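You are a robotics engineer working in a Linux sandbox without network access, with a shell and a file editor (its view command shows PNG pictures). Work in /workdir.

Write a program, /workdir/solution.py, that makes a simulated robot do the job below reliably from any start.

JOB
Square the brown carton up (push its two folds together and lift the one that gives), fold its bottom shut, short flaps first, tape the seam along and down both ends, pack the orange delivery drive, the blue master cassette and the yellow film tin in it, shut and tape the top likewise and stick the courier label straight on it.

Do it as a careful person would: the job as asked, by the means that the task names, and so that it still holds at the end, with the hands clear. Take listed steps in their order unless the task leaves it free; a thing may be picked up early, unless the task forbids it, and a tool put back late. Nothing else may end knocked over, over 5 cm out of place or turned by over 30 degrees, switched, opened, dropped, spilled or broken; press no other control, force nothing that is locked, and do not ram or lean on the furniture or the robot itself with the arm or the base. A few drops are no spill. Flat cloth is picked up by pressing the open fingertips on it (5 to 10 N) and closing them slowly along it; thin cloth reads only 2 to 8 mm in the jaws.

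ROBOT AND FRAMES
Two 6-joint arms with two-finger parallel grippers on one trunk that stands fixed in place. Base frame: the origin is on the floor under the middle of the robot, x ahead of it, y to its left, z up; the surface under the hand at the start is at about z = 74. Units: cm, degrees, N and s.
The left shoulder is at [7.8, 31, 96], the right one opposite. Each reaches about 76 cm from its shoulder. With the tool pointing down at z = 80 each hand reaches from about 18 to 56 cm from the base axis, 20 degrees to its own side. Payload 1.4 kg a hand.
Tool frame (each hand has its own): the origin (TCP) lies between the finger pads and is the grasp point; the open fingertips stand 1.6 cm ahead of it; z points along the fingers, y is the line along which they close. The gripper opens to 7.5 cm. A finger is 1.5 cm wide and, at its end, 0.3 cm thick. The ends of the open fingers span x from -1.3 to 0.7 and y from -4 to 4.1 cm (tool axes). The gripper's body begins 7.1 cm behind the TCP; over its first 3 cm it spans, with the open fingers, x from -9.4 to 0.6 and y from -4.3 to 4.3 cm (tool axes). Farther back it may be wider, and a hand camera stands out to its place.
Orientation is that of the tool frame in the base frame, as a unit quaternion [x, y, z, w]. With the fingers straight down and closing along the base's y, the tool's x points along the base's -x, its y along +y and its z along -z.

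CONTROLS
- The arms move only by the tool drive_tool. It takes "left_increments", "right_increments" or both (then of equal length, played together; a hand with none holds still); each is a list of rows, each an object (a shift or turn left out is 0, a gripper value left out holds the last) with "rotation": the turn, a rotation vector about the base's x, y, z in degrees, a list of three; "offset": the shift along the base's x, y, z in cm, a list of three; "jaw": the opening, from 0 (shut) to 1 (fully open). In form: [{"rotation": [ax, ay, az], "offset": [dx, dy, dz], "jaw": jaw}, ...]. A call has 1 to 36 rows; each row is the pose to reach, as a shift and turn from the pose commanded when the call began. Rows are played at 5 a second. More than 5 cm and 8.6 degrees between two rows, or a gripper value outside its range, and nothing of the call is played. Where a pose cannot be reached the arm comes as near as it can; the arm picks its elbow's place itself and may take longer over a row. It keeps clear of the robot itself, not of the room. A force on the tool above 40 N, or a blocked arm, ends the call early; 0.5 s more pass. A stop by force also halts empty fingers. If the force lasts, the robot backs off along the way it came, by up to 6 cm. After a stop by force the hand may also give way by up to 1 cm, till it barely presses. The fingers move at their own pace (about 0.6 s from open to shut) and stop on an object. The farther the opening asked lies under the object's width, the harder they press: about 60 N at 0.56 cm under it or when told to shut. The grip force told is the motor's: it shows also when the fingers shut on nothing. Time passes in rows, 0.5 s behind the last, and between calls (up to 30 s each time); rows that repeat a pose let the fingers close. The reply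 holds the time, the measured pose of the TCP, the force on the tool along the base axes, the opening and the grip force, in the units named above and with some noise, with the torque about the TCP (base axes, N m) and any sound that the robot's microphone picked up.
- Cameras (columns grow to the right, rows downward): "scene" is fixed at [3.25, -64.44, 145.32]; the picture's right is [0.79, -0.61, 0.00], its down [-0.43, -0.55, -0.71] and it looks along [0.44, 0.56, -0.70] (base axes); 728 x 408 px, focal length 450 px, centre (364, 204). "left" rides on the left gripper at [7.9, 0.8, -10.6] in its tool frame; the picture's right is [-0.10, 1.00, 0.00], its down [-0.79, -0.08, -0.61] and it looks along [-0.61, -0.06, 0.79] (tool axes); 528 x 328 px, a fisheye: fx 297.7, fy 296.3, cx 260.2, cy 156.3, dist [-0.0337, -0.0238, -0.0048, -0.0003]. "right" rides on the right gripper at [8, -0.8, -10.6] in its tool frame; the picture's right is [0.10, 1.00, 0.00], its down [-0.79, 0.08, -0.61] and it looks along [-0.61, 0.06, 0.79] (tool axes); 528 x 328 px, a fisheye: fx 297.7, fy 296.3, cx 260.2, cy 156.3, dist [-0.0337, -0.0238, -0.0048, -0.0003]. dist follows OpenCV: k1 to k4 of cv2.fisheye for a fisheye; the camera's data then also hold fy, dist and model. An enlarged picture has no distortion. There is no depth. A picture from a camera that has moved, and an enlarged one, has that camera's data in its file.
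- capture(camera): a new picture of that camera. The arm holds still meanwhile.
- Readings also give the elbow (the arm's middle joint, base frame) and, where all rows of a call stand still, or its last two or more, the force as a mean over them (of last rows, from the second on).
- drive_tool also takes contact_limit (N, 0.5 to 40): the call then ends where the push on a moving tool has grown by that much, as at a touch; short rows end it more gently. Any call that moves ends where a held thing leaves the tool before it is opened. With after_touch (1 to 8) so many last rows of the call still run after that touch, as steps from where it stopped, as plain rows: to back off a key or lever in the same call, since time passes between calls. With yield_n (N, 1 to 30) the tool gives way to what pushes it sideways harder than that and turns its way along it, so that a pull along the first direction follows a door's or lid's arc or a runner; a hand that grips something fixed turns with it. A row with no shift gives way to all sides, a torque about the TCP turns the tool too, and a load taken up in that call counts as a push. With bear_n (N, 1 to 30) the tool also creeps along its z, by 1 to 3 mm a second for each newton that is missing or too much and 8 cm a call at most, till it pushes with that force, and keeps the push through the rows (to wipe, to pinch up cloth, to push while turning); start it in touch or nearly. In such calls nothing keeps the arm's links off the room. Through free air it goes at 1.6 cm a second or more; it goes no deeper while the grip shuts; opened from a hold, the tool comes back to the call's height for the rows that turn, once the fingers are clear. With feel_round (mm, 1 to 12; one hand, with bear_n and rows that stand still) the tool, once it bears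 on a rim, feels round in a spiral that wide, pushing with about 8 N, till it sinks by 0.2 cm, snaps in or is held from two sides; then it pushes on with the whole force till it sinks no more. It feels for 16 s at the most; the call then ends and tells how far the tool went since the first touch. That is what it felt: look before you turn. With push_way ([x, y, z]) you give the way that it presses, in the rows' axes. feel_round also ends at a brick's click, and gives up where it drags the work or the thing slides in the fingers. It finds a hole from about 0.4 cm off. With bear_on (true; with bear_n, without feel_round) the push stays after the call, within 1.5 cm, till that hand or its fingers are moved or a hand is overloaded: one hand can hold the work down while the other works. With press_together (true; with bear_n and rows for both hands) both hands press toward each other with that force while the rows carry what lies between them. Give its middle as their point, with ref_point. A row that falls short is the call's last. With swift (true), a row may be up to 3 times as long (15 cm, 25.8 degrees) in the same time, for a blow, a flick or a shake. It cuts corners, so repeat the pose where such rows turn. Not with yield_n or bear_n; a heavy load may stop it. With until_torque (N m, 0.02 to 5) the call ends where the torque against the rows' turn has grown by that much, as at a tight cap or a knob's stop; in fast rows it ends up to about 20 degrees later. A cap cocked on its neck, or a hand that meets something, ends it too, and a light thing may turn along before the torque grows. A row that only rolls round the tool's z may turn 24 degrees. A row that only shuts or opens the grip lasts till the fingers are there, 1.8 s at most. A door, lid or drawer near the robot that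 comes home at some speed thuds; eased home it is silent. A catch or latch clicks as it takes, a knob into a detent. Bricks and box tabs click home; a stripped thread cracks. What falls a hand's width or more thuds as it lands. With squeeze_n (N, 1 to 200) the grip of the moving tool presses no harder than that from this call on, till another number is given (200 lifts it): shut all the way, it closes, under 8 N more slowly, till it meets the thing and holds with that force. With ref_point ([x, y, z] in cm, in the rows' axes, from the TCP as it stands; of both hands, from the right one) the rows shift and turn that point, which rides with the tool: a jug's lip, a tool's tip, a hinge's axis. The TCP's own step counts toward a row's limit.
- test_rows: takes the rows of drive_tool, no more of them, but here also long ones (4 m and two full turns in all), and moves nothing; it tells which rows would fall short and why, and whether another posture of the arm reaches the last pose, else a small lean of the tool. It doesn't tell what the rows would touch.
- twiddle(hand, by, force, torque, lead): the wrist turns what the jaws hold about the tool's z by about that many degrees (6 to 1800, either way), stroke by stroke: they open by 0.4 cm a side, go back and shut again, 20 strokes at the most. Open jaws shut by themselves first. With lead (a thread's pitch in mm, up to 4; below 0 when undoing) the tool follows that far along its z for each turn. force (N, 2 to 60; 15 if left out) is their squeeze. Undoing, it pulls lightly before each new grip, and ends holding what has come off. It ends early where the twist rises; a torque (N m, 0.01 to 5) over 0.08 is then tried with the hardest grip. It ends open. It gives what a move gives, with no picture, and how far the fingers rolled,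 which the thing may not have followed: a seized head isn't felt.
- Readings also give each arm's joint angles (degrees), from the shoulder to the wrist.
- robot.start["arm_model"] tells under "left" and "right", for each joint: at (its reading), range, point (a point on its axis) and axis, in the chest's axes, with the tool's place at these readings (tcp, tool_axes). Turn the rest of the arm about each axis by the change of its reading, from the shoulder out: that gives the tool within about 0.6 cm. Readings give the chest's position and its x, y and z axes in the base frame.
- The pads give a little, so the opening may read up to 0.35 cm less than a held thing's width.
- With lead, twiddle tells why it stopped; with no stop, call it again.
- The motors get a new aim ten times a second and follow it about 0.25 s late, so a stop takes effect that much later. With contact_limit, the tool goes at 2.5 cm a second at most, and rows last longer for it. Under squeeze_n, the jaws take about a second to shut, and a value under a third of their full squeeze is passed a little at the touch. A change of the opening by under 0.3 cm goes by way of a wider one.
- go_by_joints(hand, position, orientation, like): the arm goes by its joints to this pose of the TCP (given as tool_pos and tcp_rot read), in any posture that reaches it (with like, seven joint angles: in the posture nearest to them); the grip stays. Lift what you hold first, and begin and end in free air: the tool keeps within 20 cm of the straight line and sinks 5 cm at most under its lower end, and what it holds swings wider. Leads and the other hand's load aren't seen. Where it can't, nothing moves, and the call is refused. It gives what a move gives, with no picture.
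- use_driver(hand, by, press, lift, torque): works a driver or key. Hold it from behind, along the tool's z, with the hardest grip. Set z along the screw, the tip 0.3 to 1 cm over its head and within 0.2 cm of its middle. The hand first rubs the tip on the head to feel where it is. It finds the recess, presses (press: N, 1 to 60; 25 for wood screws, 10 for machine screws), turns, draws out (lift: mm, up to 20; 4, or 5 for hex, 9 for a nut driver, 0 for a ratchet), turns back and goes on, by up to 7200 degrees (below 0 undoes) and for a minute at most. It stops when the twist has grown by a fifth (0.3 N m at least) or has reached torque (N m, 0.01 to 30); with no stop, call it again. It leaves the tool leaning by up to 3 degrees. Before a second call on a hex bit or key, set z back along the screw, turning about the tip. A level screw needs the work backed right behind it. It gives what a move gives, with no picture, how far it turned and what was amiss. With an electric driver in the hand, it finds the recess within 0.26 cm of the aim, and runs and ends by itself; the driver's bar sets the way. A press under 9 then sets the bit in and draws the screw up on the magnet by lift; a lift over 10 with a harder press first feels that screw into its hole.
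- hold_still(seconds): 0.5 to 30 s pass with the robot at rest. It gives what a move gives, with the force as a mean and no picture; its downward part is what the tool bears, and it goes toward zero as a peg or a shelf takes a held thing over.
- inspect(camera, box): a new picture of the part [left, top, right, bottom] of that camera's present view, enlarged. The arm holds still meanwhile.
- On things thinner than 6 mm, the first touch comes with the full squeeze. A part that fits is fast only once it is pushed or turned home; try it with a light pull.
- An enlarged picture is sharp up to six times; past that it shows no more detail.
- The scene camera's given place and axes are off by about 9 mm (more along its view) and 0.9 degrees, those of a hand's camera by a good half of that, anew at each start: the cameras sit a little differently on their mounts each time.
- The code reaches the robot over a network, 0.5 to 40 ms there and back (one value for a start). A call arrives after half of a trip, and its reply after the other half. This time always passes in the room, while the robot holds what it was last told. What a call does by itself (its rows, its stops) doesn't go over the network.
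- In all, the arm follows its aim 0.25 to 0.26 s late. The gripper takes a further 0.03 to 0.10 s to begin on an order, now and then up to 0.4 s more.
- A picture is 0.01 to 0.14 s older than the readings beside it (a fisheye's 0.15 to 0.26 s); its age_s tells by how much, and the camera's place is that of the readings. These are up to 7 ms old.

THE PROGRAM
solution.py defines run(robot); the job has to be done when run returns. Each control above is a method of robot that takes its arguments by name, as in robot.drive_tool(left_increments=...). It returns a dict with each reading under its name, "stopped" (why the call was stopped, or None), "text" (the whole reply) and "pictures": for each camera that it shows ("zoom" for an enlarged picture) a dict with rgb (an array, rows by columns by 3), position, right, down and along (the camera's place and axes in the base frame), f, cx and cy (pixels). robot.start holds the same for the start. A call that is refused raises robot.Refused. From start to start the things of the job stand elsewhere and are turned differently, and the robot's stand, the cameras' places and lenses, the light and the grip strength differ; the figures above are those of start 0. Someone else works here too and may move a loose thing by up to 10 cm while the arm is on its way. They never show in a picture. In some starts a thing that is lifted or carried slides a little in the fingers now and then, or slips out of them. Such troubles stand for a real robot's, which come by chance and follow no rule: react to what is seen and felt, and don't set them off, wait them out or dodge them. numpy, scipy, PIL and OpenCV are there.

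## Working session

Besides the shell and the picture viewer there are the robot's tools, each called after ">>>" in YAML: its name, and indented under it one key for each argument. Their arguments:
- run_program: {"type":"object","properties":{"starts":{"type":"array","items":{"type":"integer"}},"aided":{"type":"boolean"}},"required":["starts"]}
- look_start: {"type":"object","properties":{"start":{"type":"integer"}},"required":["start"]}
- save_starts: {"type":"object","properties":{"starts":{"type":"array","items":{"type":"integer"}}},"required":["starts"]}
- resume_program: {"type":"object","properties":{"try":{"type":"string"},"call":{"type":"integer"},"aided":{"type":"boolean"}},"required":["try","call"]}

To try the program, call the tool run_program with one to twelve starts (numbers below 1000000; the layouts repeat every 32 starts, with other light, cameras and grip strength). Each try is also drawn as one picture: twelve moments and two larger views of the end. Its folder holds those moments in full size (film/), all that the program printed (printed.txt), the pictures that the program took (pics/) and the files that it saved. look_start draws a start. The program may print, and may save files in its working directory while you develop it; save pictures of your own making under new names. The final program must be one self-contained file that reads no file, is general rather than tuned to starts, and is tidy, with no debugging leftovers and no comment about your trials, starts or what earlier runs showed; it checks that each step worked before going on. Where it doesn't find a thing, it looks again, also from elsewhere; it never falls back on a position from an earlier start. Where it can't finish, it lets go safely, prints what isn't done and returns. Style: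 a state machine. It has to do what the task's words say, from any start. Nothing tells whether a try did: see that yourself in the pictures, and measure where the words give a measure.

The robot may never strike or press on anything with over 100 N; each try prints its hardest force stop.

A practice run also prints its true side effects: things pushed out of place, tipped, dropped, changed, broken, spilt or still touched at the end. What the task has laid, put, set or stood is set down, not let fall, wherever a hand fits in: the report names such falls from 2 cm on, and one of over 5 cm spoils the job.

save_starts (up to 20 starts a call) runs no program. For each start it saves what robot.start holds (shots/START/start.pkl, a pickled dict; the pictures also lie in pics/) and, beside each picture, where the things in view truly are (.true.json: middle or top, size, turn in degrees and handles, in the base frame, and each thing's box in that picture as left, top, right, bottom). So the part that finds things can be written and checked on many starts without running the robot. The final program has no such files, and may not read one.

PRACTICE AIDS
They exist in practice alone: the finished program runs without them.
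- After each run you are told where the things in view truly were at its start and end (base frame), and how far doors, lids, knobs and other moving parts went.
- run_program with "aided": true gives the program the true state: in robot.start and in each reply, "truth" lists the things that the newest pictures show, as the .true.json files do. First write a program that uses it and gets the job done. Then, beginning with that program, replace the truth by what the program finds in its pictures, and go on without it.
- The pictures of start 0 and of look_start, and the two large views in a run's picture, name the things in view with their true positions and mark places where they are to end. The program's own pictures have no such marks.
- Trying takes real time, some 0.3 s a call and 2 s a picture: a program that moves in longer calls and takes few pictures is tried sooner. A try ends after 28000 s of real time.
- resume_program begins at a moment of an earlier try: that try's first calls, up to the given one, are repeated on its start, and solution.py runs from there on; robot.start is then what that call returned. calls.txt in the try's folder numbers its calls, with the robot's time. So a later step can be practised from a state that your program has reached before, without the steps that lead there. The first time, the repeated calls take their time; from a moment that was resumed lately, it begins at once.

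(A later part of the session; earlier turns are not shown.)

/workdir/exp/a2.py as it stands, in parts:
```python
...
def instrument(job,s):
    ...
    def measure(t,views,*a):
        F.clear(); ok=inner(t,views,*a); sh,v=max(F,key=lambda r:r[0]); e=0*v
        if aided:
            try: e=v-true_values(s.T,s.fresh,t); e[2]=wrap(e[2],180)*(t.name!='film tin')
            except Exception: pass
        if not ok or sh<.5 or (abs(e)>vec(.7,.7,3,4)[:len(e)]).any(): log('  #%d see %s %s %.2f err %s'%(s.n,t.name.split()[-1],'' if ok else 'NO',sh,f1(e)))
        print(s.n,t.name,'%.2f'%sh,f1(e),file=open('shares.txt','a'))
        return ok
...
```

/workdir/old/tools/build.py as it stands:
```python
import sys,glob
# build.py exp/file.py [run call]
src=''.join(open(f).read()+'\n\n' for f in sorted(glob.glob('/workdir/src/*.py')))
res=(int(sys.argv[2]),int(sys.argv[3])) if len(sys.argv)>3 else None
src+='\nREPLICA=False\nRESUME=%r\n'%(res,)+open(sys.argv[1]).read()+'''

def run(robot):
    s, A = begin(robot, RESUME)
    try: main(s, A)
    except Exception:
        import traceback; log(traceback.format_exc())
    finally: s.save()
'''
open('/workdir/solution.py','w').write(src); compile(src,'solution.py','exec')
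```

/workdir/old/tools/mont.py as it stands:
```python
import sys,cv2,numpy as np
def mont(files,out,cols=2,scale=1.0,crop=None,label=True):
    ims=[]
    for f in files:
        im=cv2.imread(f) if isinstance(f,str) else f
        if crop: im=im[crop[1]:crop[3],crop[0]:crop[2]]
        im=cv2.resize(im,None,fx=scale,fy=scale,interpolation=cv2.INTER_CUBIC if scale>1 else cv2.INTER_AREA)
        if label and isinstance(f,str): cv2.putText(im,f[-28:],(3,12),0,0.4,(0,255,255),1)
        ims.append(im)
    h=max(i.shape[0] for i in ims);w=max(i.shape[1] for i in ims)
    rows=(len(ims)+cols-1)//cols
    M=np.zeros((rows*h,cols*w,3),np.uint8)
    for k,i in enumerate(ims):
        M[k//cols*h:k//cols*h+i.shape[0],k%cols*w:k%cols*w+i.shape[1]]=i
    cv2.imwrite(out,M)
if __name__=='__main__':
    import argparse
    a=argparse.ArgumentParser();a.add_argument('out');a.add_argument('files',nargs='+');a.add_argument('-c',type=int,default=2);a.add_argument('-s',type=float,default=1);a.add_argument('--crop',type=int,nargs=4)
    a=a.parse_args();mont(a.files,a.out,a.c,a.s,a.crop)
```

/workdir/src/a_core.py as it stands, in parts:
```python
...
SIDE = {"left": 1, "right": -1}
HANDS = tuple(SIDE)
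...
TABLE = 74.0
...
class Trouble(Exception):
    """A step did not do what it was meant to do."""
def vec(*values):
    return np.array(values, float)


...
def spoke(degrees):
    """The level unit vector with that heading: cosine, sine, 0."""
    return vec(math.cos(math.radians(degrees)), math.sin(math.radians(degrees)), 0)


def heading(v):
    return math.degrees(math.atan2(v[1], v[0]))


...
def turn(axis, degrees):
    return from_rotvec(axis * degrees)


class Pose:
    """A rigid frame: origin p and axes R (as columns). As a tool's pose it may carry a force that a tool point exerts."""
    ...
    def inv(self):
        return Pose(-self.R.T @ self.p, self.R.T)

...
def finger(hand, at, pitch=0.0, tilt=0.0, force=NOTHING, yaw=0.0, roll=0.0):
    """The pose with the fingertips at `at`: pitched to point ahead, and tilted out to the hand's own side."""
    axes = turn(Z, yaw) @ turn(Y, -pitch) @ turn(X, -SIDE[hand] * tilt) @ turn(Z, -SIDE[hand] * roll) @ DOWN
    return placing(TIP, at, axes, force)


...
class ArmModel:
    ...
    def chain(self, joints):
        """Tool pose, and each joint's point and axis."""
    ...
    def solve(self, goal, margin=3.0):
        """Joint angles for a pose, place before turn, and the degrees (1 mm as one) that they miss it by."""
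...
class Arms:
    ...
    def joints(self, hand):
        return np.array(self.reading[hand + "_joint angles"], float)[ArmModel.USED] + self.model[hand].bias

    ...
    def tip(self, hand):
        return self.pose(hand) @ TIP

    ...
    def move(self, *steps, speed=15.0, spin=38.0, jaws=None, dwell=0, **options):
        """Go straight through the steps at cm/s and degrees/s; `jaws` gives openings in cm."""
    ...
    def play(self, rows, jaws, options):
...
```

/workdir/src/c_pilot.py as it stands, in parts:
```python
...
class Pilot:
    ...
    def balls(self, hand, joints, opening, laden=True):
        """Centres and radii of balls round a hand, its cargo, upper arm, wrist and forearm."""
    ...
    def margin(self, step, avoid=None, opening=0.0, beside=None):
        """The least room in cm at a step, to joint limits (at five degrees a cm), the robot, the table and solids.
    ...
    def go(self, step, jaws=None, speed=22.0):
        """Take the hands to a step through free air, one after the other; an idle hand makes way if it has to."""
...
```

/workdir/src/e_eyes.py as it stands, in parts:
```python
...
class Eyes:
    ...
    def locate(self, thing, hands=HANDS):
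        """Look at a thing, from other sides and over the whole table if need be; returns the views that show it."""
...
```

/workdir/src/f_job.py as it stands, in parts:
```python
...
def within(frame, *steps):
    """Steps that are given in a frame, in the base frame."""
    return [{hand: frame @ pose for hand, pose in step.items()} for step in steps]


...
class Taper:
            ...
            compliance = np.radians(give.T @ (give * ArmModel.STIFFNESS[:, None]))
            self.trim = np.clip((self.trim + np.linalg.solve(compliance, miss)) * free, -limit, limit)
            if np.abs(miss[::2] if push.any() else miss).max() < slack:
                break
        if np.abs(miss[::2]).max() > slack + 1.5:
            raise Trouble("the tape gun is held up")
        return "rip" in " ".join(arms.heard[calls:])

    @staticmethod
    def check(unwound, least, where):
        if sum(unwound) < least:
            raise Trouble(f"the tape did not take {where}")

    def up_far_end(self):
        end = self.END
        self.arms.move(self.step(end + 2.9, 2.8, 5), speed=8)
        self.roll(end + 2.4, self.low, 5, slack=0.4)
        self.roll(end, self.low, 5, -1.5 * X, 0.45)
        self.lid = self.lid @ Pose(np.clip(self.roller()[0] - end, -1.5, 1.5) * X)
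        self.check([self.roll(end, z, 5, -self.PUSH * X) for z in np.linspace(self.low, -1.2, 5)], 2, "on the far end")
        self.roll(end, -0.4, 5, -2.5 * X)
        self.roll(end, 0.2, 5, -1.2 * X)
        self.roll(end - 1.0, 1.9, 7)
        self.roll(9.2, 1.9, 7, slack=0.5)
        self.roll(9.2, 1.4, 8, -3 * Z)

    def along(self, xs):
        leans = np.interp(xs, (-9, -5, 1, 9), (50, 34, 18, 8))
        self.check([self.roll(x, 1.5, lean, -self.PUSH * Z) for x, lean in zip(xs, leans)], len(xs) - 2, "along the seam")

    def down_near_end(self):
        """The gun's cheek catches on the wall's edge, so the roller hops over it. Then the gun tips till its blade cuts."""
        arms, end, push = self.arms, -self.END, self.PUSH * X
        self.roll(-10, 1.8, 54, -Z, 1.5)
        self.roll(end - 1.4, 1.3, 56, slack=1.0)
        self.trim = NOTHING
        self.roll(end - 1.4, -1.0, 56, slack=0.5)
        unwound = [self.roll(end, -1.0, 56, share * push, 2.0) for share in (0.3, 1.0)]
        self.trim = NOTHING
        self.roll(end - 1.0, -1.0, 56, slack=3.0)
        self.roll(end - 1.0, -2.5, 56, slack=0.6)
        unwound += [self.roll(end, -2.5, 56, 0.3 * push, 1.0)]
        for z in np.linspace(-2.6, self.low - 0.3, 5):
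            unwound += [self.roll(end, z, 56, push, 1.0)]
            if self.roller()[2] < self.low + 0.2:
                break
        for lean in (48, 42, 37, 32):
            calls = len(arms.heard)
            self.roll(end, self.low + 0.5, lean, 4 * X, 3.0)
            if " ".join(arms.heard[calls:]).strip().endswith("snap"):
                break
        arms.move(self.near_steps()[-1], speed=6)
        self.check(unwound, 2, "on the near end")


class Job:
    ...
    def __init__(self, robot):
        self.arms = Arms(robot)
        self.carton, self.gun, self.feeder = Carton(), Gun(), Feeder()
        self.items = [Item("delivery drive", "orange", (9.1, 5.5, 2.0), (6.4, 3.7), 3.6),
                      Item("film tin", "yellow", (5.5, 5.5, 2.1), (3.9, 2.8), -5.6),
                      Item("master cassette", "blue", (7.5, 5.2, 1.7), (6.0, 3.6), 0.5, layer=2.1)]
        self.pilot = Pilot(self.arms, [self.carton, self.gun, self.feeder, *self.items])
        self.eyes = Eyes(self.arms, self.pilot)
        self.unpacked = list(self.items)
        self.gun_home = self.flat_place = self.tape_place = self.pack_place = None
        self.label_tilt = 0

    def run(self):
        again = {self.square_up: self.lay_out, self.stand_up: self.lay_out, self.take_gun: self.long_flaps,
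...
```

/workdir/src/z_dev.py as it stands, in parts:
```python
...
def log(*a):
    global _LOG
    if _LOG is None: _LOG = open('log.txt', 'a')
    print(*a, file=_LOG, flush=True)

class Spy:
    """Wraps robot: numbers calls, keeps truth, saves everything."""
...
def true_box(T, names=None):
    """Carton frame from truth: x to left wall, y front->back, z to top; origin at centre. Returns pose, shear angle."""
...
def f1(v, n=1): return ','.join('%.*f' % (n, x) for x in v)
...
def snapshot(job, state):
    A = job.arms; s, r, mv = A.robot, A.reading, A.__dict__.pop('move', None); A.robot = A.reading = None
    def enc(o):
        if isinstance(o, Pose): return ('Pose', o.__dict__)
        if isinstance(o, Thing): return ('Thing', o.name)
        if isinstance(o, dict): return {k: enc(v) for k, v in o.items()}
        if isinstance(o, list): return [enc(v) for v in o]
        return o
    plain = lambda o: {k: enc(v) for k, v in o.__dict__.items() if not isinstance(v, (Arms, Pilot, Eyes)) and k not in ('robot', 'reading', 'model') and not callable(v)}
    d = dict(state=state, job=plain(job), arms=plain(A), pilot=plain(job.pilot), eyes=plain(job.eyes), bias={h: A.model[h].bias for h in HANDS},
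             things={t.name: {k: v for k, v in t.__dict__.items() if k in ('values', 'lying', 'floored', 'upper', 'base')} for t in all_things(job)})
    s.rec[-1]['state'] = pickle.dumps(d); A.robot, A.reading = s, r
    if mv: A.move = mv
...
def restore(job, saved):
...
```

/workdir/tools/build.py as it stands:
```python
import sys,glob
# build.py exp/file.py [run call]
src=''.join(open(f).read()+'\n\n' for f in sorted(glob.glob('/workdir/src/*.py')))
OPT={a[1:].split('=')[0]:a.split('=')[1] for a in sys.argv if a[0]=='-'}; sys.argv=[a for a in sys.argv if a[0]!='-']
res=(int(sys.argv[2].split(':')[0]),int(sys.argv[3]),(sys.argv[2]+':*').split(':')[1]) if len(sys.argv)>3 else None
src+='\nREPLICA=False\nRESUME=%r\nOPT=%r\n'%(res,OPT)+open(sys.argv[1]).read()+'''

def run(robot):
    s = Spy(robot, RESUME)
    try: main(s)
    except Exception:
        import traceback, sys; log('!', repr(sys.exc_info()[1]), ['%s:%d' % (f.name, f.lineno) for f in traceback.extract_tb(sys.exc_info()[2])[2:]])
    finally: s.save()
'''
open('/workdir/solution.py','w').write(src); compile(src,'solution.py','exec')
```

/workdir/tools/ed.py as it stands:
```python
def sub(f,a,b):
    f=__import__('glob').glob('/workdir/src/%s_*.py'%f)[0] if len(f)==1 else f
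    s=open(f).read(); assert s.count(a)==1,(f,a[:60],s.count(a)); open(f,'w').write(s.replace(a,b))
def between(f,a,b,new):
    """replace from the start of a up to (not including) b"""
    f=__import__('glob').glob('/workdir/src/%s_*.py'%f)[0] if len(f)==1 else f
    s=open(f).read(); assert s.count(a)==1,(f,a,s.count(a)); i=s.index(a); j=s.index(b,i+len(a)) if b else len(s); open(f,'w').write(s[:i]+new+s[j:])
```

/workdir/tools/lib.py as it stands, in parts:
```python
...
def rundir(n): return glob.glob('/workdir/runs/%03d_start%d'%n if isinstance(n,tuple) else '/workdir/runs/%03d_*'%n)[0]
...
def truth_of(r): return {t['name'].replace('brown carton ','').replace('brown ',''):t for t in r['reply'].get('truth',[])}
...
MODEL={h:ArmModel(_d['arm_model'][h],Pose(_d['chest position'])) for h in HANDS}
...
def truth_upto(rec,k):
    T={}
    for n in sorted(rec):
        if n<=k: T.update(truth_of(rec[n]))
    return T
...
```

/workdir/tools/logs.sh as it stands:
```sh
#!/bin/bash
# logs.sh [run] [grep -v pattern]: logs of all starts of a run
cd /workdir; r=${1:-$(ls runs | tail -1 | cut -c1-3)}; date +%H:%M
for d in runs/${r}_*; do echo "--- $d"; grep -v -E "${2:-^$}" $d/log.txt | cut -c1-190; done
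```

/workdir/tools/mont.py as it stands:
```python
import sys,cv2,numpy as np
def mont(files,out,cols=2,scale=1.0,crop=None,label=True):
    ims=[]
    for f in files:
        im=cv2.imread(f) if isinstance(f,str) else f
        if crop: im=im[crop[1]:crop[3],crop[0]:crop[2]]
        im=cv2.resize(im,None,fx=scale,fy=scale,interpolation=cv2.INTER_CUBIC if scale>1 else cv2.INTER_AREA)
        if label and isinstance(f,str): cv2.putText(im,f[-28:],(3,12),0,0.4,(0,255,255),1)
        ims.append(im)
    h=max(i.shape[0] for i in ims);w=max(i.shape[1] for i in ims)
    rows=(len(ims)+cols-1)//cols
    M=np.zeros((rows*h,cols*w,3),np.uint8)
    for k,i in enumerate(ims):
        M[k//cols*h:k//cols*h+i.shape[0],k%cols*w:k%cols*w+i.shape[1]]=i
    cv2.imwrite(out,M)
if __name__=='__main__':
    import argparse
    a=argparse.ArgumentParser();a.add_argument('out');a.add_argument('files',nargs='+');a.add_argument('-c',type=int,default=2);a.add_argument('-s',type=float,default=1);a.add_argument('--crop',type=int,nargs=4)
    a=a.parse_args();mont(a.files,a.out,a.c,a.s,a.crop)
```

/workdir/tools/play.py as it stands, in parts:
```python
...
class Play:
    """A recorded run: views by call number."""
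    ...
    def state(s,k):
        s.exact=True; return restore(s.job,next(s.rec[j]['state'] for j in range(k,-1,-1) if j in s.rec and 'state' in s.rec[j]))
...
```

```bash
cd /workdir && cat > tmp/e.py <<'E'
exec(open('/workdir/tools/ed.py').read())
between('f','''    @staticmethod
    def popping(''','''    @staticmethod
    def clasping(''','''    @staticmethod
    def popping(anchor, span=33.0):
        """Steps that slide the fingertips against the flat carton's folds, lift the right one and push ever harder.

        The walls give only to a push right on the creases, whose heights the slanted fingers take from the table.
        """
        def step(angle, length, push, up=0.0):
            along = turn(X, -angle) @ -Y
            return {"left": finger("left", (0.2 + up) * Z, 10, 50, 0.9 * push * along[1] * Y - (2.5 + 0.15 * push) * (up == 0) * Z),
                    "right": finger("right", length * along + (0.4 + up) * Z, 10, 52 - 0.8 * min(angle, 12),
                                    -push * along - 2.5 * (angle + up == 0) * Z)}

        folds = [20 * X + 13 * spoke(corner) for corner in (45, 60, 75, 88, 100, 75, 55, 42)]
        phases = ([step(0, 36.4, 0, 4), step(0, 36.4, 0)], [step(0, span, 1), step(0, span, 5)],
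                  [step(angle, span, 5) for angle in (4, 8, 12)], [step(12, span, push) for push in range(8, 30, 3)],
                  [step(heading(fold), np.linalg.norm(fold), push) for fold, push in zip(folds, (5, 5, 5, 5, 5, 2, 1, 0))],
                  [step(14, 34, 0, 3)])
        return [within(anchor, *phase) for phase in phases]

    @staticmethod
    def widening(anchor, corner):
        """Steps that come down beside the partly opened carton, push its raised fold on past square, and let go."""
        def step(angle, push=0.0):
            c, s, _ = spoke(angle)
            return {"left": finger("left", 0.1 * Z, 10, 50, vec(0, -0.6 * push / s, -4)),
                    "right": finger("right", (0, -21 - 13 * c, max(13 * s - 2.3, 0.8)), 10, -3, push / s * Y)}

        def away(y):
            return {"left": finger("left", (0, 3.5, 5), 10, 50), "right": finger("right", (0, y, 14), 10, 0)}

        return within(anchor, away(-36), step(corner), *(step(angle, 3.6) for angle in np.linspace(corner, 100, 5)),
                      step(70, 1), step(52), away(-31))

    def pop(self, anchor):
        """Push the folds together till the creases give, and take the rising fold on past square."""
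        arms = self.arms

        def span():
            return np.linalg.norm(arms.tip("left") - arms.tip("right"))

        lower, close, *_ = self.popping(anchor)
        self.pilot.go(lower[0], {"left": 0, "right": next(self.gaps)})
        arms.move(lower[1], speed=6)
        arms.move(*close, speed=3)
        if not 30.0 < span() < 34.5:
            raise Trouble("the flat carton is not between the fingertips")
        _, _, lift, harder, arc, away = self.popping(Pose((*arms.tip("left")[:2], TABLE), anchor.R), span())
        arms.move(*lift, speed=4)
        for step in harder:
            before = span()
            arms.move(step, speed=4, dwell=2)
            if span() < min(before - 0.7, 31.5):
                arms.move(*arc, *away, speed=6)
                return
        arms.move(*lift[::-1], *close[::-1], *lower[::-1], speed=6)
        raise Trouble("the folds did not give")

    def square_up(self):
        carton = self.carton
        anchor = carton.frame @ Pose(11.6 * X, turn(Z, -90))
        if carton.values[3] < carton.AJAR:
            self.pop(anchor)
        else:
            over, *steps = self.widening(anchor @ Pose(-0.6 * Y), carton.values[3])
            self.pilot.go(over, dict.fromkeys(HANDS, 0))
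            self.arms.move(*steps, speed=6)
        carton.values[3] = carton.SLANTED
        self.eyes.locate(carton)
        if carton.values[3] < 35:
            raise Trouble("the carton did not open")
        return self.stand_up

''')
sub('f','''        self.label_tilt = 0
''','''        self.label_tilt = 0
        self.gaps = itertools.cycle((0.6, 0.85, 0.4))  # openings that bring the right hand's upper fingertip up to the crease
''')
sub('z',"k not in ('robot', 'reading', 'model')","k not in ('robot', 'reading', 'model', 'gaps')")
E
cp src/f_job.py old/f_job_068.py; python3 tmp/e.py; sed -i "s/if not ok or sh<.5 or (abs(e)>vec(.7,.7,3,4)\[:len(e)\]).any()/if not ok or sh<.5 or (abs(e)>vec(2.5,1.5,5,6)[:len(e)]).any()/" exp/a2.py; python3 tools/build.py exp/a2.py 68:1 118 -r=0 -u=square_up -t=pop+ -room=1
```

```text
(no output)
```

>>> resume_program:
  try: "068_start1"
  call: 118
  aided: true

```text
start 1: the program ran to its end; ended at 169 s after 33 calls; force stops 0; side effects: none; picture: runs/069_start1/film.png
truly, at the start (base frame, cm): brown carton middle [38.0, -11.9, 74.2], turned -103.0 degrees; orange delivery drive middle [31.9, 6.8, 75.0], turned -97.0 degrees; brown carton inside top [33.9, -11.0, 80.8], turned -103.0 degrees; blue master cassette middle [43.5, 7.5, 74.8], turned 37.0 degrees; yellow film tin middle [38.3, 23.0, 75.0], turned -98.0 degrees; courier label middle [58.1, 11.6, 81.5], turned -97.0 degrees; brown carton left bottom flap middle [31.2, -6.8, 74.8], turned to 0.0 degrees (shut 90.0, open 0.0); brown carton front bottom flap middle [30.0, -10.1, 74.2], turned to 0.0 degrees (shut 90.0, open 0.0); brown carton left wall middle [38.7, -8.5, 74.8], turned to 2.0 degrees (shut 90.0, open 0.0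); brown carton back bottom flap middle [27.2, -22.8, 75.0], turned to 0.0 degrees (shut 90.0, open 0.0); brown carton right bottom flap middle [26.8, -26.3, 74.4], turned to -0.0 degrees (shut 90.0, open 0.0); brown carton back wall middle [35.1, -24.6, 75.0], turned to 178.0 degrees (shut 90.0, open 0.0); brown carton left top flap middle [46.3, -10.2, 74.8], turned to 0.0 degrees (shut 90.0, open 0.0); brown carton right wall middle [34.3, -28.0, 74.4], turned to 2.0 degrees (shut 90.0, open 0.0); brown carton front top flap middle [45.9, -13.7, 74.2], turned to 0.0 degrees (shut 90.0, open 0.0); label feeder middle [61.4, 11.2, 77.7], turned -97.0 degrees
truly, at the end (base frame, cm): brown carton middle [42.1, -3.4, 74.2], turned -92.0 degrees; orange delivery drive middle [28.6, 28.4, 75.0], turned -106.0 degrees; brown carton inside top [37.9, -3.3, 80.8], turned -92.0 degrees; blue master cassette middle [41.8, 42.0, 74.8], turned 51.0 degrees; yellow film tin middle [43.6, 28.7, 75.0], turned -159.0 degrees; courier label middle [58.1, 11.6, 81.5], turned -97.0 degrees; brown carton right bottom flap middle [33.8, -19.6, 74.4], turned to 0.1 degrees (shut 90.0, open 0.0); brown carton back bottom flap middle [33.5, -16.1, 75.0], turned to 0.0 degrees (shut 90.0, open 0.0); brown carton right wall middle [41.5, -19.9, 74.4], turned to 2.0 degrees (shut 90.0, open 0.0); brown carton back wall middle [41.7, -16.4, 75.0], turned to 178.0 degrees (shut 90.0, open 0.0); brown carton left bottom flap middle [34.5, 0.4, 74.8], turned to 0.0 degrees (shut 90.0, open 0.0); brown carton right top flap middle [49.3, -20.2, 74.4], turned to 0.0 degrees (shut 90.0, open 0.0); brown carton left wall middle [42.2, 0.1, 74.8], turned to 2.0 degrees (shut 90.0, open 0.0); brown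 carton back top flap middle [49.8, -16.7, 75.0], turned to 0.0 degrees (shut 90.0, open 0.0); red tape gun middle [45.1, -41.1, 76.9], turned -1.0 degrees; brown carton front bottom flap middle [34.0, -3.1, 74.2], turned to 0.1 degrees (shut 90.0, open 0.0)
truly, parts that move: brown carton left bottom flap turns from 90 (shut) to 0 (open) degrees: 0 at the start, 0 to 0 on the way, 0 at the end; brown carton front bottom flap turns from 90 (shut) to 0 (open) degrees: 0 at the start, 0 to 0.1 on the way, 0.1 at the end; brown carton left wall turns from 90 (shut) to 0 (open) degrees: 2 at the start, 2 to 2 on the way, 2 at the end; brown carton back bottom flap turns from 90 (shut) to 0 (open) degrees: 0 at the start, 0 to 0 on the way, 0 at the end; brown carton right bottom flap turns from 90 (shut) to 0 (open) degrees: -0 at the start, -0 to 0.1 on the way, 0.1 at the end; brown carton back wall turns from 90 (shut) to 0 (open) degrees: 178 at the start, 178 to 178 on the way, 178 at the end; brown carton left top flap turns from 90 (shut) to 0 (open) degrees: 0 at the start, 0 to 0 on the way, 0 at the end; brown carton right wall turns from 90 (shut) to 0 (open) degrees: 2 at the start, 2 to 2 on the way, 2 at the end
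```

```bash
cd /workdir && tools/logs.sh 069
```

```text
09:21
--- runs/069_start1
#121 t137 pop L[18.7,-0.8,0.3] F-2,-2,1 w0.0| R[-18.0,2.2,0.7] F5,-10,3 w0.7|  box 41.8,-10.6,74.6 y2 r0 p90 th2
#122 t139 pop L[18.7,-0.8,0.2] F-3,-2,1 w0.0| R[-15.1,1.3,1.2] F6,-8,1 w0.7|  box 41.8,-10.6,74.6 y2 r0 p90 th2
#123 t140 pop L[17.6,-0.8,0.0] F-2,-1,0 w0.0| R[-13.8,1.2,1.0] F4,-4,0 w0.7|  box 41.8,-10.3,74.6 y1 r0 p90 th2
#124 t141 pop L[16.5,-0.7,-1.5] F-1,-1,1 w0.0| R[-12.7,2.6,0.3] F-0,-0,0 w0.7|  box 41.9,-9.8,74.6 y-2 r0 p90 th2
#125 t142 pop L[16.5,-0.7,-1.6] F-1,-1,0 w0.0| R[-12.4,4.7,0.2] F-1,0,-0 w0.7|  box 41.9,-9.8,74.6 y-2 r0 p90 th2
#126 t143 pop L[16.5,-0.7,-1.6] F-1,-1,0 w0.0| R[-12.0,6.7,0.4] F-1,0,-0 w0.7|  box 41.9,-9.8,74.6 y-2 r0 p90 th2
#127 t145 pop L[16.1,-0.6,-1.9] F-1,-0,-0 w0.0| R[-11.1,7.0,-0.0] F0,0,-0 w0.7|  box 41.9,-9.9,74.6 y-2 r0 p90 th2
#128 t146 pop L[16.3,-0.7,-1.7] F1,-0,0 w0.0| R[-10.4,9.0,0.1] F-1,1,0 w0.7|  box 41.9,-9.9,74.6 y-2 r0 p90 th2
#129 t147 pop L[16.4,-0.7,-1.7] F0,-0,0 w0.0| R[-7.9,11.0,-0.1] F-1,1,-0 w0.7|  box 41.9,-9.9,74.6 y-2 r0 p90 th2
#130 t148 pop L[16.4,-0.7,-1.7] F1,-0,0 w0.0| R[-5.1,12.2,-0.3] F0,-1,0 w0.7|  box 41.9,-9.9,74.6 y-2 r0 p90 th2
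#131 t149 pop L[16.4,-0.8,-1.7] F1,-0,0 w0.0| R[-2.3,12.4,-0.5] F-0,-0,0 w0.7|  box 41.9,-9.9,74.6 y-2 r0 p90 th2
#132 t150 pop L[16.4,-0.7,-1.7] F1,-0,0 w0.0| R[0.2,12.2,-0.7] F-0,-0,0 w0.7|  box 41.9,-9.9,74.6 y-2 r0 p90 th2
#133 t152 pop L[16.8,-0.8,-1.6] F1,-1,0 w0.0| R[-5.5,12.3,0.1] F-0,1,-0 w0.7|  box 41.9,-9.9,74.6 y-2 r0 p90 th2
#134 t153 pop L[16.8,-0.8,-1.6] F2,-1,0 w0.0| R[-9.9,10.6,0.6] F-0,-0,-0 w0.7|  box 41.9,-9.9,74.6 y-2 r0 p90 th2
#135 t154 pop L[16.9,-0.8,-1.5] F2,-1,0 w0.0| R[-12.3,8.7,0.9] F-0,-0,-0 w0.7|  box 41.9,-9.9,74.6 y-2 r0 p90 th2
#136 t156 pop L[17.2,2.3,-1.2] F0,1,-0 w0.0| R[-15.6,10.9,1.1] F-1,1,-0 w0.7|  box 41.9,-9.9,74.6 y-2 r0 p90 th2
!! #150 square_up: the carton did not open
#150 t169    R[-15.0,18.2,-7.7] F0,-0,-0 w7.5|  box 41.9,-9.9,74.6 y-2 r0 p90 th2
!! #151 Not done: square_up and the steps after it.
cpu 3
```

```bash
cd /workdir && cat > tmp/e.py <<'E'
exec(open('/workdir/tools/ed.py').read())
between('f','''        def step(angle, length, push, up=0.0):''','''        return [within(anchor, *phase) for phase in phases]''','''        def step(angle, length, push, up=0.0, slid=0.0):
            along = turn(X, -angle) @ -Y
            return {"left": finger("left", (0, -slid, 0.2 + up), 10, 50, 0.9 * push * along[1] * Y - (2.5 + 0.15 * push) * (up == 0) * Z),
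                    "right": finger("right", length * along + (0.4 + up) * Z, 10, 30, -push * along - 3 * (angle + up == 0) * Z)}

        folds = [20 * X + 13 * spoke(corner) for corner in (45, 60, 75, 88, 100, 75, 55, 42)]
        phases = ([step(0, 36.8, 0, 4), step(0, 36.8, 0)], [step(0, 36.8, push, slid=3.2) for push in (1, 5)],
                  [step(angle, span, 5) for angle in (0, 4, 8, 12)], [step(12, span, push) for push in range(8, 25, 3)],
                  [step(heading(fold), np.linalg.norm(fold) + span - 33, push) for fold, push in zip(folds, (5, 5, 5, 5, 5, 2, 1, 0))],
                  [step(14, 34, 0, 3)])
''')
sub('f','(0.6, 0.85, 0.4)','(1.0, 1.4, 0.7)')
sub('f','arms.move(*lift[::-1], *close[::-1], *lower[::-1], speed=6)','arms.move(*lift[::-1], *lower[::-1], speed=6)')
E
python3 tmp/e.py; python3 tools/build.py exp/a2.py 68:1 118 -r=0 -u=square_up -t=pop+ -room=1
```

```text
(no output)
```

>>> resume_program:
  try: "068_start1"
  call: 118
  aided: true

```text
start 1: the program ran to its end; ended at 165 s after 28 calls; force stops 0; side effects: none; picture: runs/070_start1/film.png
truly, at the start (base frame, cm): brown carton middle [38.0, -11.9, 74.2], turned -103.0 degrees; orange delivery drive middle [31.9, 6.8, 75.0], turned -97.0 degrees; brown carton inside top [33.9, -11.0, 80.8], turned -103.0 degrees; blue master cassette middle [43.5, 7.5, 74.8], turned 37.0 degrees; yellow film tin middle [38.3, 23.0, 75.0], turned -98.0 degrees; courier label middle [58.1, 11.6, 81.5], turned -97.0 degrees; brown carton left bottom flap middle [31.2, -6.8, 74.8], turned to 0.0 degrees (shut 90.0, open 0.0); brown carton front bottom flap middle [30.0, -10.1, 74.2], turned to 0.0 degrees (shut 90.0, open 0.0); brown carton left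 wall middle [38.7, -8.5, 74.8], turned to 2.0 degrees (shut 90.0, open 0.0); brown carton back bottom flap middle [27.2, -22.8, 75.0], turned to 0.0 degrees (shut 90.0, open 0.0); brown carton right bottom flap middle [26.8, -26.3, 74.4], turned to -0.0 degrees (shut 90.0, open 0.0); brown carton back wall middle [35.1, -24.6, 75.0], turned to 178.0 degrees (shut 90.0, open 0.0); brown carton left top flap middle [46.3, -10.2, 74.8], turned to 0.0 degrees (shut 90.0, open 0.0); brown carton right wall middle [34.3, -28.0, 74.4], turned to 2.0 degrees (shut 90.0, open 0.0); brown carton front top flap middle [45.9, -13.7, 74.2], turned to 0.0 degrees (shut 90.0, open 0.0); label feeder middle [61.4, 11.2, 77.7], turned -97.0 degrees
truly, at the end (base frame, cm): brown carton middle [41.3, -5.1, 74.2], turned -87.0 degrees; orange delivery drive middle [28.6, 28.4, 75.0], turned -106.0 degrees; brown carton inside top [37.1, -5.3, 80.8], turned -87.0 degrees; blue master cassette middle [41.8, 42.0, 74.8], turned 51.0 degrees; yellow film tin middle [43.6, 28.7, 75.0], turned -159.0 degrees; courier label middle [58.1, 11.6, 81.5], turned -97.0 degrees; brown carton back bottom flap middle [33.6, -14.7, 83.7], turned to 0.0 degrees (shut 90.0, open 0.0); brown carton left bottom flap middle [33.3, 0.1, 79.1], turned to 0.0 degrees (shut 90.0, open 0.0); brown carton left wall middle [41.0, 0.4, 79.1], turned to 44.5 degrees (shut 90.0, open 0.0); brown carton right bottom flap middle [34.2, -20.2, 78.8], turned to 0.1 degrees (shut 90.0, open 0.0); brown carton back wall middle [41.7, -14.3, 83.7], turned to 135.5 degrees (shut 90.0, open 0.0); brown carton front bottom flap middle [33.2, -5.4, 74.2], turned to 0.1 degrees (shut 90.0, open 0.0); brown carton left top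 flap middle [48.8, 0.8, 79.1], turned to 0.0 degrees (shut 90.0, open 0.0); brown carton right wall middle [42.0, -19.8, 78.8], turned to 44.5 degrees (shut 90.0, open 0.0); brown carton back top flap middle [49.8, -14.0, 83.7], turned to 0.0 degrees (shut 90.0, open 0.0); brown carton right top flap middle [49.7, -19.5, 78.8], turned to 0.0 degrees (shut 90.0, open 0.0)
truly, parts that move: brown carton left bottom flap turns from 90 (shut) to 0 (open) degrees: 0 at the start, 0 to 0 on the way, 0 at the end; brown carton front bottom flap turns from 90 (shut) to 0 (open) degrees: 0 at the start, 0 to 0.1 on the way, 0.1 at the end; brown carton left wall turns from 90 (shut) to 0 (open) degrees: 2 at the start, 2 to 104.6 on the way, 44.5 at the end; brown carton back bottom flap turns from 90 (shut) to 0 (open) degrees: 0 at the start, 0 to 0 on the way, 0 at the end; brown carton right bottom flap turns from 90 (shut) to 0 (open) degrees: -0 at the start, -0 to 0.1 on the way, 0.1 at the end; brown carton back wall turns from 90 (shut) to 0 (open) degrees: 178 at the start, 75.4 to 178 on the way, 135.5 at the end; brown carton left top flap turns from 90 (shut) to 0 (open) degrees: 0 at the start, 0 to 0 on the way, 0 at the end; brown carton right wall turns from 90 (shut) to 0 (open) degrees: 2 at the start, 2 to 104.6 on the way, 44.5 at the end
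```

```bash
cd /workdir && tools/logs.sh 070 | sed -E 's/ t[0-9]+ pop//; s/ w[0-9.]+\|//g; s/ p90//'
```

```text
09:22
--- runs/070_start1
#121 L[18.8,-0.8,0.2] F-2,-2,1 R[-18.5,-0.1,0.8] F1,-3,0  box 41.8,-10.6,74.6 y2 r0 th2
#122 L[16.0,-0.5,0.8] F-2,-2,0 R[-17.8,-0.1,0.5] F2,-4,0  box 41.7,-11.3,74.6 y3 r0 th2
#123 L[15.9,-0.7,0.6] F-3,-2,-0 R[-16.6,-0.1,0.4] F3,-2,-0  box 41.8,-11.5,74.6 y3 r0 th2
#124 L[15.9,-0.7,0.6] F-4,-2,-0 R[-16.5,-0.1,0.4] F4,-3,-0  box 41.8,-11.5,74.6 y3 r0 th2
#125 L[15.9,-0.8,0.6] F-4,-3,-0 R[-16.4,0.0,0.3] F4,1,-1  box 41.8,-11.4,75.6 y3 r-3 p89 th2
#126 L[15.9,-0.8,0.6] F-4,-3,-0 R[-16.4,0.0,0.3] F4,1,-0  box 41.6,-11.3,76.6 y2 r-7 p91 th2
#127 L[16.0,-0.8,0.7] F-3,-3,-0 R[-16.4,0.1,0.3] F3,1,-0  box 41.5,-11.2,77.7 y2 r-11 p91 th2
#128 L[15.9,-0.8,0.6] F-5,-4,-0 R[-16.3,0.0,0.3] F7,0,-0  box 41.6,-11.1,77.9 y2 r-11 p91 th2
#129 L[15.8,-1.0,0.6] F-8,-5,-0 R[-16.2,0.3,0.3] F10,-0,0  box 41.5,-11.1,77.9 y2 r-11 p91 th4
#130 L[14.5,-4.3,0.5] F-11,-4,0 R[-15.1,3.6,0.3] F9,-2,-1  box 41.5,-10.2,78.3 y2 r0 th36
#131 L[13.9,-5.3,0.6] F-4,-2,0 R[-14.6,4.3,0.2] F4,-1,0  box 41.5,-9.5,79.1 y2 r0 th46
#132 L[12.5,-6.3,0.6] F-4,-2,0 R[-13.2,5.4,0.2] F4,-2,-0  box 41.5,-8.2,80.2 y3 r0 th62
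#133 L[10.7,-7.0,0.6] F-4,-2,0 R[-11.4,6.1,0.2] F2,-2,-0  box 41.4,-6.4,80.8 y3 r1 th79
#134 L[9.1,-7.2,0.6] F-3,-2,0 R[-9.8,6.3,0.2] F2,-2,0  box 41.3,-4.9,81.0 y2 r1 th93
#135 L[7.9,-7.1,0.6] F-3,-2,0 R[-8.5,6.2,0.2] F2,-2,0  box 41.2,-3.6,80.9 y2 r1 th105
#136 L[10.7,-7.1,0.6] F-1,-2,-0 R[-11.4,6.2,0.3] F-0,-1,-0  box 41.4,-6.4,80.8 y2 r1 th80
#137 L[12.9,-6.1,0.6] F-0,-2,-0 R[-13.7,5.1,0.2] F0,-0,-0  box 41.5,-8.5,79.9 y3 r0 th58
#138 L[14.2,-5.1,0.6] F0,-2,-0 R[-15.1,4.1,0.3] F0,-1,0  box 41.5,-9.7,79.0 y2 r0 th44
#139 L[14.1,-2.1,0.8] F1,1,-0 R[-18.9,6.4,0.2] F-0,1,-0  box 41.5,-9.7,79.0 y3 r-0 th44
#146 t166 == square_up L[12.0,13.8,-8.0] F0,-0,0 R[-7.8,14.5,-16.1] F-0,0,-0  box 41.5,-9.7,79.0 y3 r0 th44
cpu 2
```

```bash
cd /workdir
cat > tmp/g.py <<'E'
exec(open('/workdir/tools/play.py').read())
for st,k in ((9,228),(10,253),(0,121),(0,144)):
    P=Play(68,st); P.state(k); y=P.rec[k]['reply']; A=P.A; A.reading=y; M=A.model['right']
    q=A.joints('right'); c,r=P.job.pilot.balls('right',q,2.2,False)
    print(st,'stand',y['chest position'],'q',f1(q-M.bias,0),'bias',f1(M.bias),'seat',f1(M.seat@M.points[0]-M.points[0]),'read',y['right_tool_pos'])
    # commanded
    P.exact=False; P.rec0=P.rec; P.rec=[P.rec0[j] for j in sorted(P.rec0) if j<=k]; restore(P.job,next(x['state'] for x in P.rec[::-1] if 'state' in x)); S=A.sent['right']
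    N=MODEL['right']; qq=N.solve(S,-10)[0]; pose,pts,ax=N.chain(qq)
    print('  sent',f1(S.p),'q',f1(qq,0),'cam',f1(S@vec(8.7,0,-11.6)),'heel',f1(S@vec(-9,0,-8)),'J5',f1(pts[4]),'ax5',f1(ax[4]),'J4',f1(pts[3]),'J3',f1(pts[2]),'margin %.1f'%P.job.pilot.margin({'right':M.chain(qq+M.bias)[0]}))
E
python3 tmp/g.py; grep -h -E "ROOM|front" runs/068_start{9,10,0}/log.txt | sort | uniq -c | sort -rn | head -20 | cut -c1-170
```

```text
9 stand [-0.02, -0.01, 96.0] q 96,2,114,3,143,-33 bias 0.3,-0.3,0.3,1.6,2.4,-0.1 seat 0.0,0.0,0.0 read [16.66, 10.75, 106.19]
  sent 16.2,11.1,108.2 q 97,2,112,1,146,-35 cam 10.9,-2.3,106.3 heel 6.4,12.9,114.9 J5 1.5,6.0,118.0 ax5 0.1,-0.4,-0.9 J4 2.5,-2.3,117.6 J3 5.6,-26.9,122.4 margin 2.5
10 stand [-0.01, 0.02, 96.0] q 98,-5,122,2,148,-33 bias 0.4,-0.4,0.1,3.5,-0.6,0.1 seat 0.0,0.0,0.0 read [16.42, 6.77, 106.91]
  sent 16.1,6.7,108.6 q 99,-5,120,0,152,-35 cam 10.2,-6.3,106.4 heel 6.1,9.1,114.8 J5 0.7,2.5,117.7 ax5 0.1,-0.4,-0.9 J4 2.0,-5.8,117.4 J3 6.0,-30.2,122.3 margin 2.3
0 stand [-0.01, -0.01, 95.99] q -6,-6,158,-0,90,21 bias 0.2,0.1,-0.1,2.7,1.8,1.2 seat 0.0,0.0,0.0 read [29.78, -30.7, 80.24]
  sent 29.6,-30.6,79.9 q -6,-6,159,-2,90,22 cam 17.3,-26.2,86.3 heel 32.7,-34.4,91.0 J5 28.5,-32.3,98.4 ax5 -0.9,0.1,-0.5 J4 21.5,-31.6,103.0 J3 5.4,-29.9,122.3 margin -0.8
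0 stand [-0.01, -0.01, 95.99] q -6,-7,159,-1,89,21 bias 0.2,0.1,-0.1,2.7,1.8,1.2 seat 0.0,0.0,0.0 read [29.71, -30.78, 80.35]
  sent 29.4,-30.5,79.7 q -5,-6,161,-4,90,23 cam 17.1,-25.9,85.9 heel 32.3,-34.3,90.7 J5 28.0,-32.1,98.1 ax5 -0.9,0.1,-0.5 J4 21.0,-31.4,102.6 J3 5.2,-29.9,122.2 margin -1.3
      1   front 29 flat 42,-1 tape 42,-3 -28 pack 38,3 60
      1   front 28 flat 40,-7 tape 42,-7 -28 pack 38,3 60
      1   front 24 flat 42,-1 tape 42,-3 -28 pack 38,3 60
      1   ROOM -7.7 take_gun.plan {'yaw': 2.0, 'nearer': 0}
      1   ROOM -5.7 take_gun.plan {'yaw': 1.0, 'nearer': 0}
```

```bash
cd /workdir && ls runs/068_start9/film runs/068_start4/film | tr '\n' ' '; python3 tools/mont.py tmp/a.png runs/068_start9/film/*0[56]*.png -c 2 -s 0.8; grep "==" runs/068_start4/log.txt | cut -c1-170
```

```text
runs/068_start4/film: 00_0s.png 01_32s.png 02_72s.png 03_109s.png 04_143s.png 05_198s.png 06_244s.png 07_312s.png 08_362s.png 09_399s.png 10_419s.png 11_433s.png  runs/068_start9/film: 00_0s.png 01_32s.png 02_88s.png 03_114s.png 04_165s.png 05_224s.png 06_338s.png 07_404s.png 08_455s.png 09_493s.png 10_544s.png 11_570s.png #52 t55 == survey L[14.7,8.3,8.9] F0,1,-0 w7.5|  box 46.4,-7.3,74.6 y4 r0 p90 th2
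#52 t55 == plan L[14.7,8.3,8.9] F0,1,-0 w7.5|  box 46.4,-7.3,74.6 y4 r0 p90 th2
#83 t96 == clear  box 46.5,-7.4,74.6 y4 r0 p90 th2
#100 t114 == lay_out  box 44.5,-7.4,74.6 y1 r0 p90 th2
#121 t143 == square_up L[9.5,17.2,-11.6] F0,1,0 w7.5| R[-14.2,17.4,-10.2] F0,0,-0 w7.5|  box 43.9,-3.5,79.2 y-0 r0 p90 th48
#134 t170 == stand_up L[11.6,11.3,8.7] F0,-0,-1 w7.5| R[-10.4,16.2,8.5] F-0,-0,0 w7.5|  box 42.9,1.4,85.4 y11 r-0 p180 th85 bot 51/1/-1/0 top 0/0/1/0
#154 t198 == short_flaps L[17.5,5.9,8.3] F-0,0,2 w7.5|  box 41.3,9.7,85.4 y11 r0 p-180 th85 bot 51/1/-2/0 top 0/0/1/0
#176 t236 == long_flaps L[-5.9,14.5,-7.9] F-1,-0,-3 w3.6| R[-5.6,-4.0,4.8] F-3,-1,3 w0.0|  box 43.5,-6.4,86.0 y-252 r-0 p-168 th37 bot 12/-3/-8/6 top -3/0/6/0
#198 t264 == take_gun L[-6.9,17.8,-7.5] F-1,-0,-2 w3.6|  true 14.7,-33.2,-4.9 a91|  box 44.9,-9.4,85.4 y-253 r-0 p-180 th44 bot 13/-3?/-7/6 top -2/0/6/0
```

View /workdir/tmp/a.png

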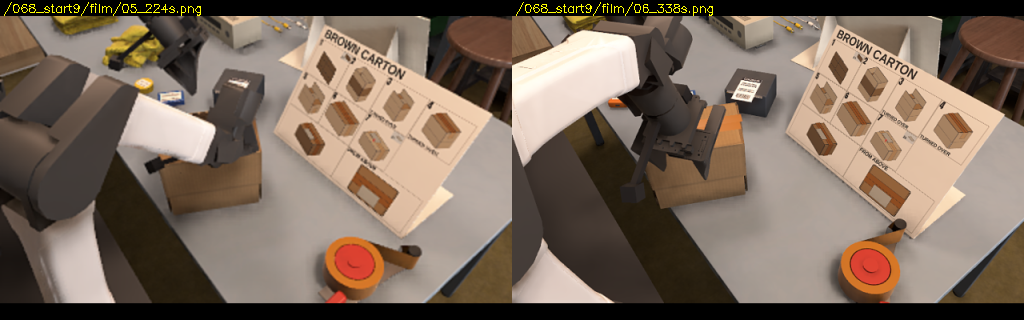

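```bash
cd /workdir && cat > tmp/g.py <<'E'
exec(open('/workdir/tools/play.py').read())
import re
def su(run,st,a=None,n=9):
    P=Play(run,st); L=open(rundir((run,st))+'/log.txt').read()
    a=a or int(re.findall(r'#(\d+) t\d+ == square_up',L)[-1]); P.state(a); print('start',st)
    for k in range(a+1,a+n):
        r=P.rec.get(k)
        if not r or r['name']!='drive_tool': continue
        A=P.A; A.reading=y=r['reply']; P.T=T=truth_upto(P.rec,k); P.fresh=set(truth_of(r))
        B,th=true_box(T,P.fresh); d=spoke(180-th); n_=vec(d[1],-d[0],0); s=''
        for h in HANDS:
            p=B.inv()@A.tip(h)-SIDE[h]*10*X; s+=' %s(a%.1f o%.1f s%.1f)'%(h[0],p@d,SIDE[h]*p@n_-.35,-p[2]-4.45)
        print('#%d'%k,s,Spy.carton(P))
if __name__=='__main__':
  for st in (4,9,10): su(68,st)
E
cp tmp/g.py tools/su.py; python3 tmp/g.py
```

```text
start 4
#122  l(a-0.9 o3.3 s3.5) r(a16.0 o-9.2 s6.6) box 43.9,-3.5,79.2 y-0 r0 p90 th48
#123  l(a-1.0 o3.3 s3.6) r(a7.9 o4.8 s3.6) box 43.9,-3.5,79.2 y-0 r0 p90 th48
#124  l(a-0.6 o-0.5 s4.1) r(a3.5 o-0.2 s4.0) box 44.2,1.1,81.1 y-2 r-1 p89 th92 bot 6/5/1/0
#125  l(a-1.0 o-0.6 s3.4) r(a2.1 o-0.2 s3.3) box 40.8,-0.7,89.2 y2 r-0 p165 th88 bot 7/6/1/0
#126  l(a-1.2 o-4.2 s0.6) r(a-0.0 o-0.0 s0.5) box 43.5,0.8,85.4 y13 r0 p180 th88 bot 85/1/1/0
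#127  l(a-0.0 o2.1 s4.9) r(a-0.9 o7.0 s5.5) box 42.9,1.4,85.4 y11 r-0 p-180 th85 bot 51/1/-1/0
#128  l(a-11.8 o0.3 s9.4) r(a-0.9 o7.0 s5.5) box 42.9,1.4,85.4 y11 r-0 p-180 th85 bot 51/1/-1/0
#129  l(a-11.8 o0.2 s9.4) r(a-16.8 o1.2 s9.5) box 42.9,1.4,85.4 y11 r-0 p-180 th85 bot 51/1/-1/0
start 9
#124  l(a-0.8 o3.7 s2.4) r(a13.8 o-11.5 s9.2) box 42.1,-3.8,79.1 y0 r0 p90 th48 bot 0/0/1/0 top 0/0/1?/0
#125  l(a-0.7 o3.7 s2.4) r(a7.9 o4.9 s3.7) box 42.1,-3.8,79.1 y0 r0 p90 th48 bot 0/0/1/0 top 0/0/1?/0
#126  l(a-0.4 o-0.5 s3.0) r(a3.3 o-0.0 s3.8) box 42.4,1.0,81.1 y-2 r-1 p89 th92 bot 6/5/1/0 top 0/0/1?/0
#127  l(a-0.0 o-0.6 s3.5) r(a2.2 o-0.0 s3.1) box 36.8,-1.1,89.3 y5 r-2 p-179 th86 bot 6/5/1/0 top 0/0/1?/0
#128  l(a-0.1 o-3.5 s1.5) r(a2.3 o-2.4 s1.5) box 40.6,-0.8,85.4 y6 r0 p180 th88 bot 69/66/1/0 top 0/0/1?/1
#129  l(a0.5 o4.3 s5.1) r(a1.7 o5.1 s5.2) box 40.4,-0.7,85.4 y7 r0 p180 th84 bot 37/35/0/0 top 0/0/1?/0
#130  l(a-11.0 o1.2 s9.3) r(a1.8 o5.2 s5.2) box 40.4,-0.7,85.4 y7 r0 p180 th84 bot 37/35/0/0 top 0/0/1?/0
#131  l(a-11.0 o1.2 s9.3) r(a-14.5 o1.1 s9.2) box 40.4,-0.7,85.4 y7 r0 p180 th84 bot 37/35/0/0 top 0/0/1?/0
start 10
#149  l(a-1.1 o3.5 s2.5) r(a14.2 o-11.5 s8.7) box 40.3,-11.0,79.1 y2 r0 p90 th46
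#150  l(a-1.1 o3.5 s2.4) r(a7.6 o4.3 s4.1) box 40.3,-11.0,79.0 y2 r0 p90 th46
#151  l(a-0.9 o-0.3 s3.1) r(a3.6 o-0.6 s4.7) box 40.7,-6.1,81.0 y0 r-1 p90 th94 bot 5/6/0/1
#152  l(a-0.5 o-0.4 s3.1) r(a1.0 o-0.8 s3.5) box 35.2,-7.2,89.1 y3 r-2 p-177 th86 bot 6/6/0/1
#153  l(a-0.5 o-3.1 s1.1) r(a1.3 o-3.5 s1.4) box 39.3,-7.2,85.4 y5 r0 p180 th89 bot 70/79/0/1 top 0/0/0/1
#154  l(a-0.3 o5.0 s4.9) r(a0.9 o3.6 s5.4) box 39.1,-7.3,85.4 y5 r0 p180 th85 bot 33/45/0/-1 top 0/0/0/1
#155  l(a-10.3 o3.3 s8.8) r(a0.9 o3.6 s5.5) box 39.1,-7.3,85.4 y5 r0 p180 th85 bot 33/45/0/-1 top 0/0/0/1
#156  l(a-10.3 o3.3 s8.8) r(a-11.1 o-4.8 s8.4) box 39.1,-7.4,85.4 y5 r-0 p-180 th85 bot 33/45/0/-1 top 0/0/1/1?
```

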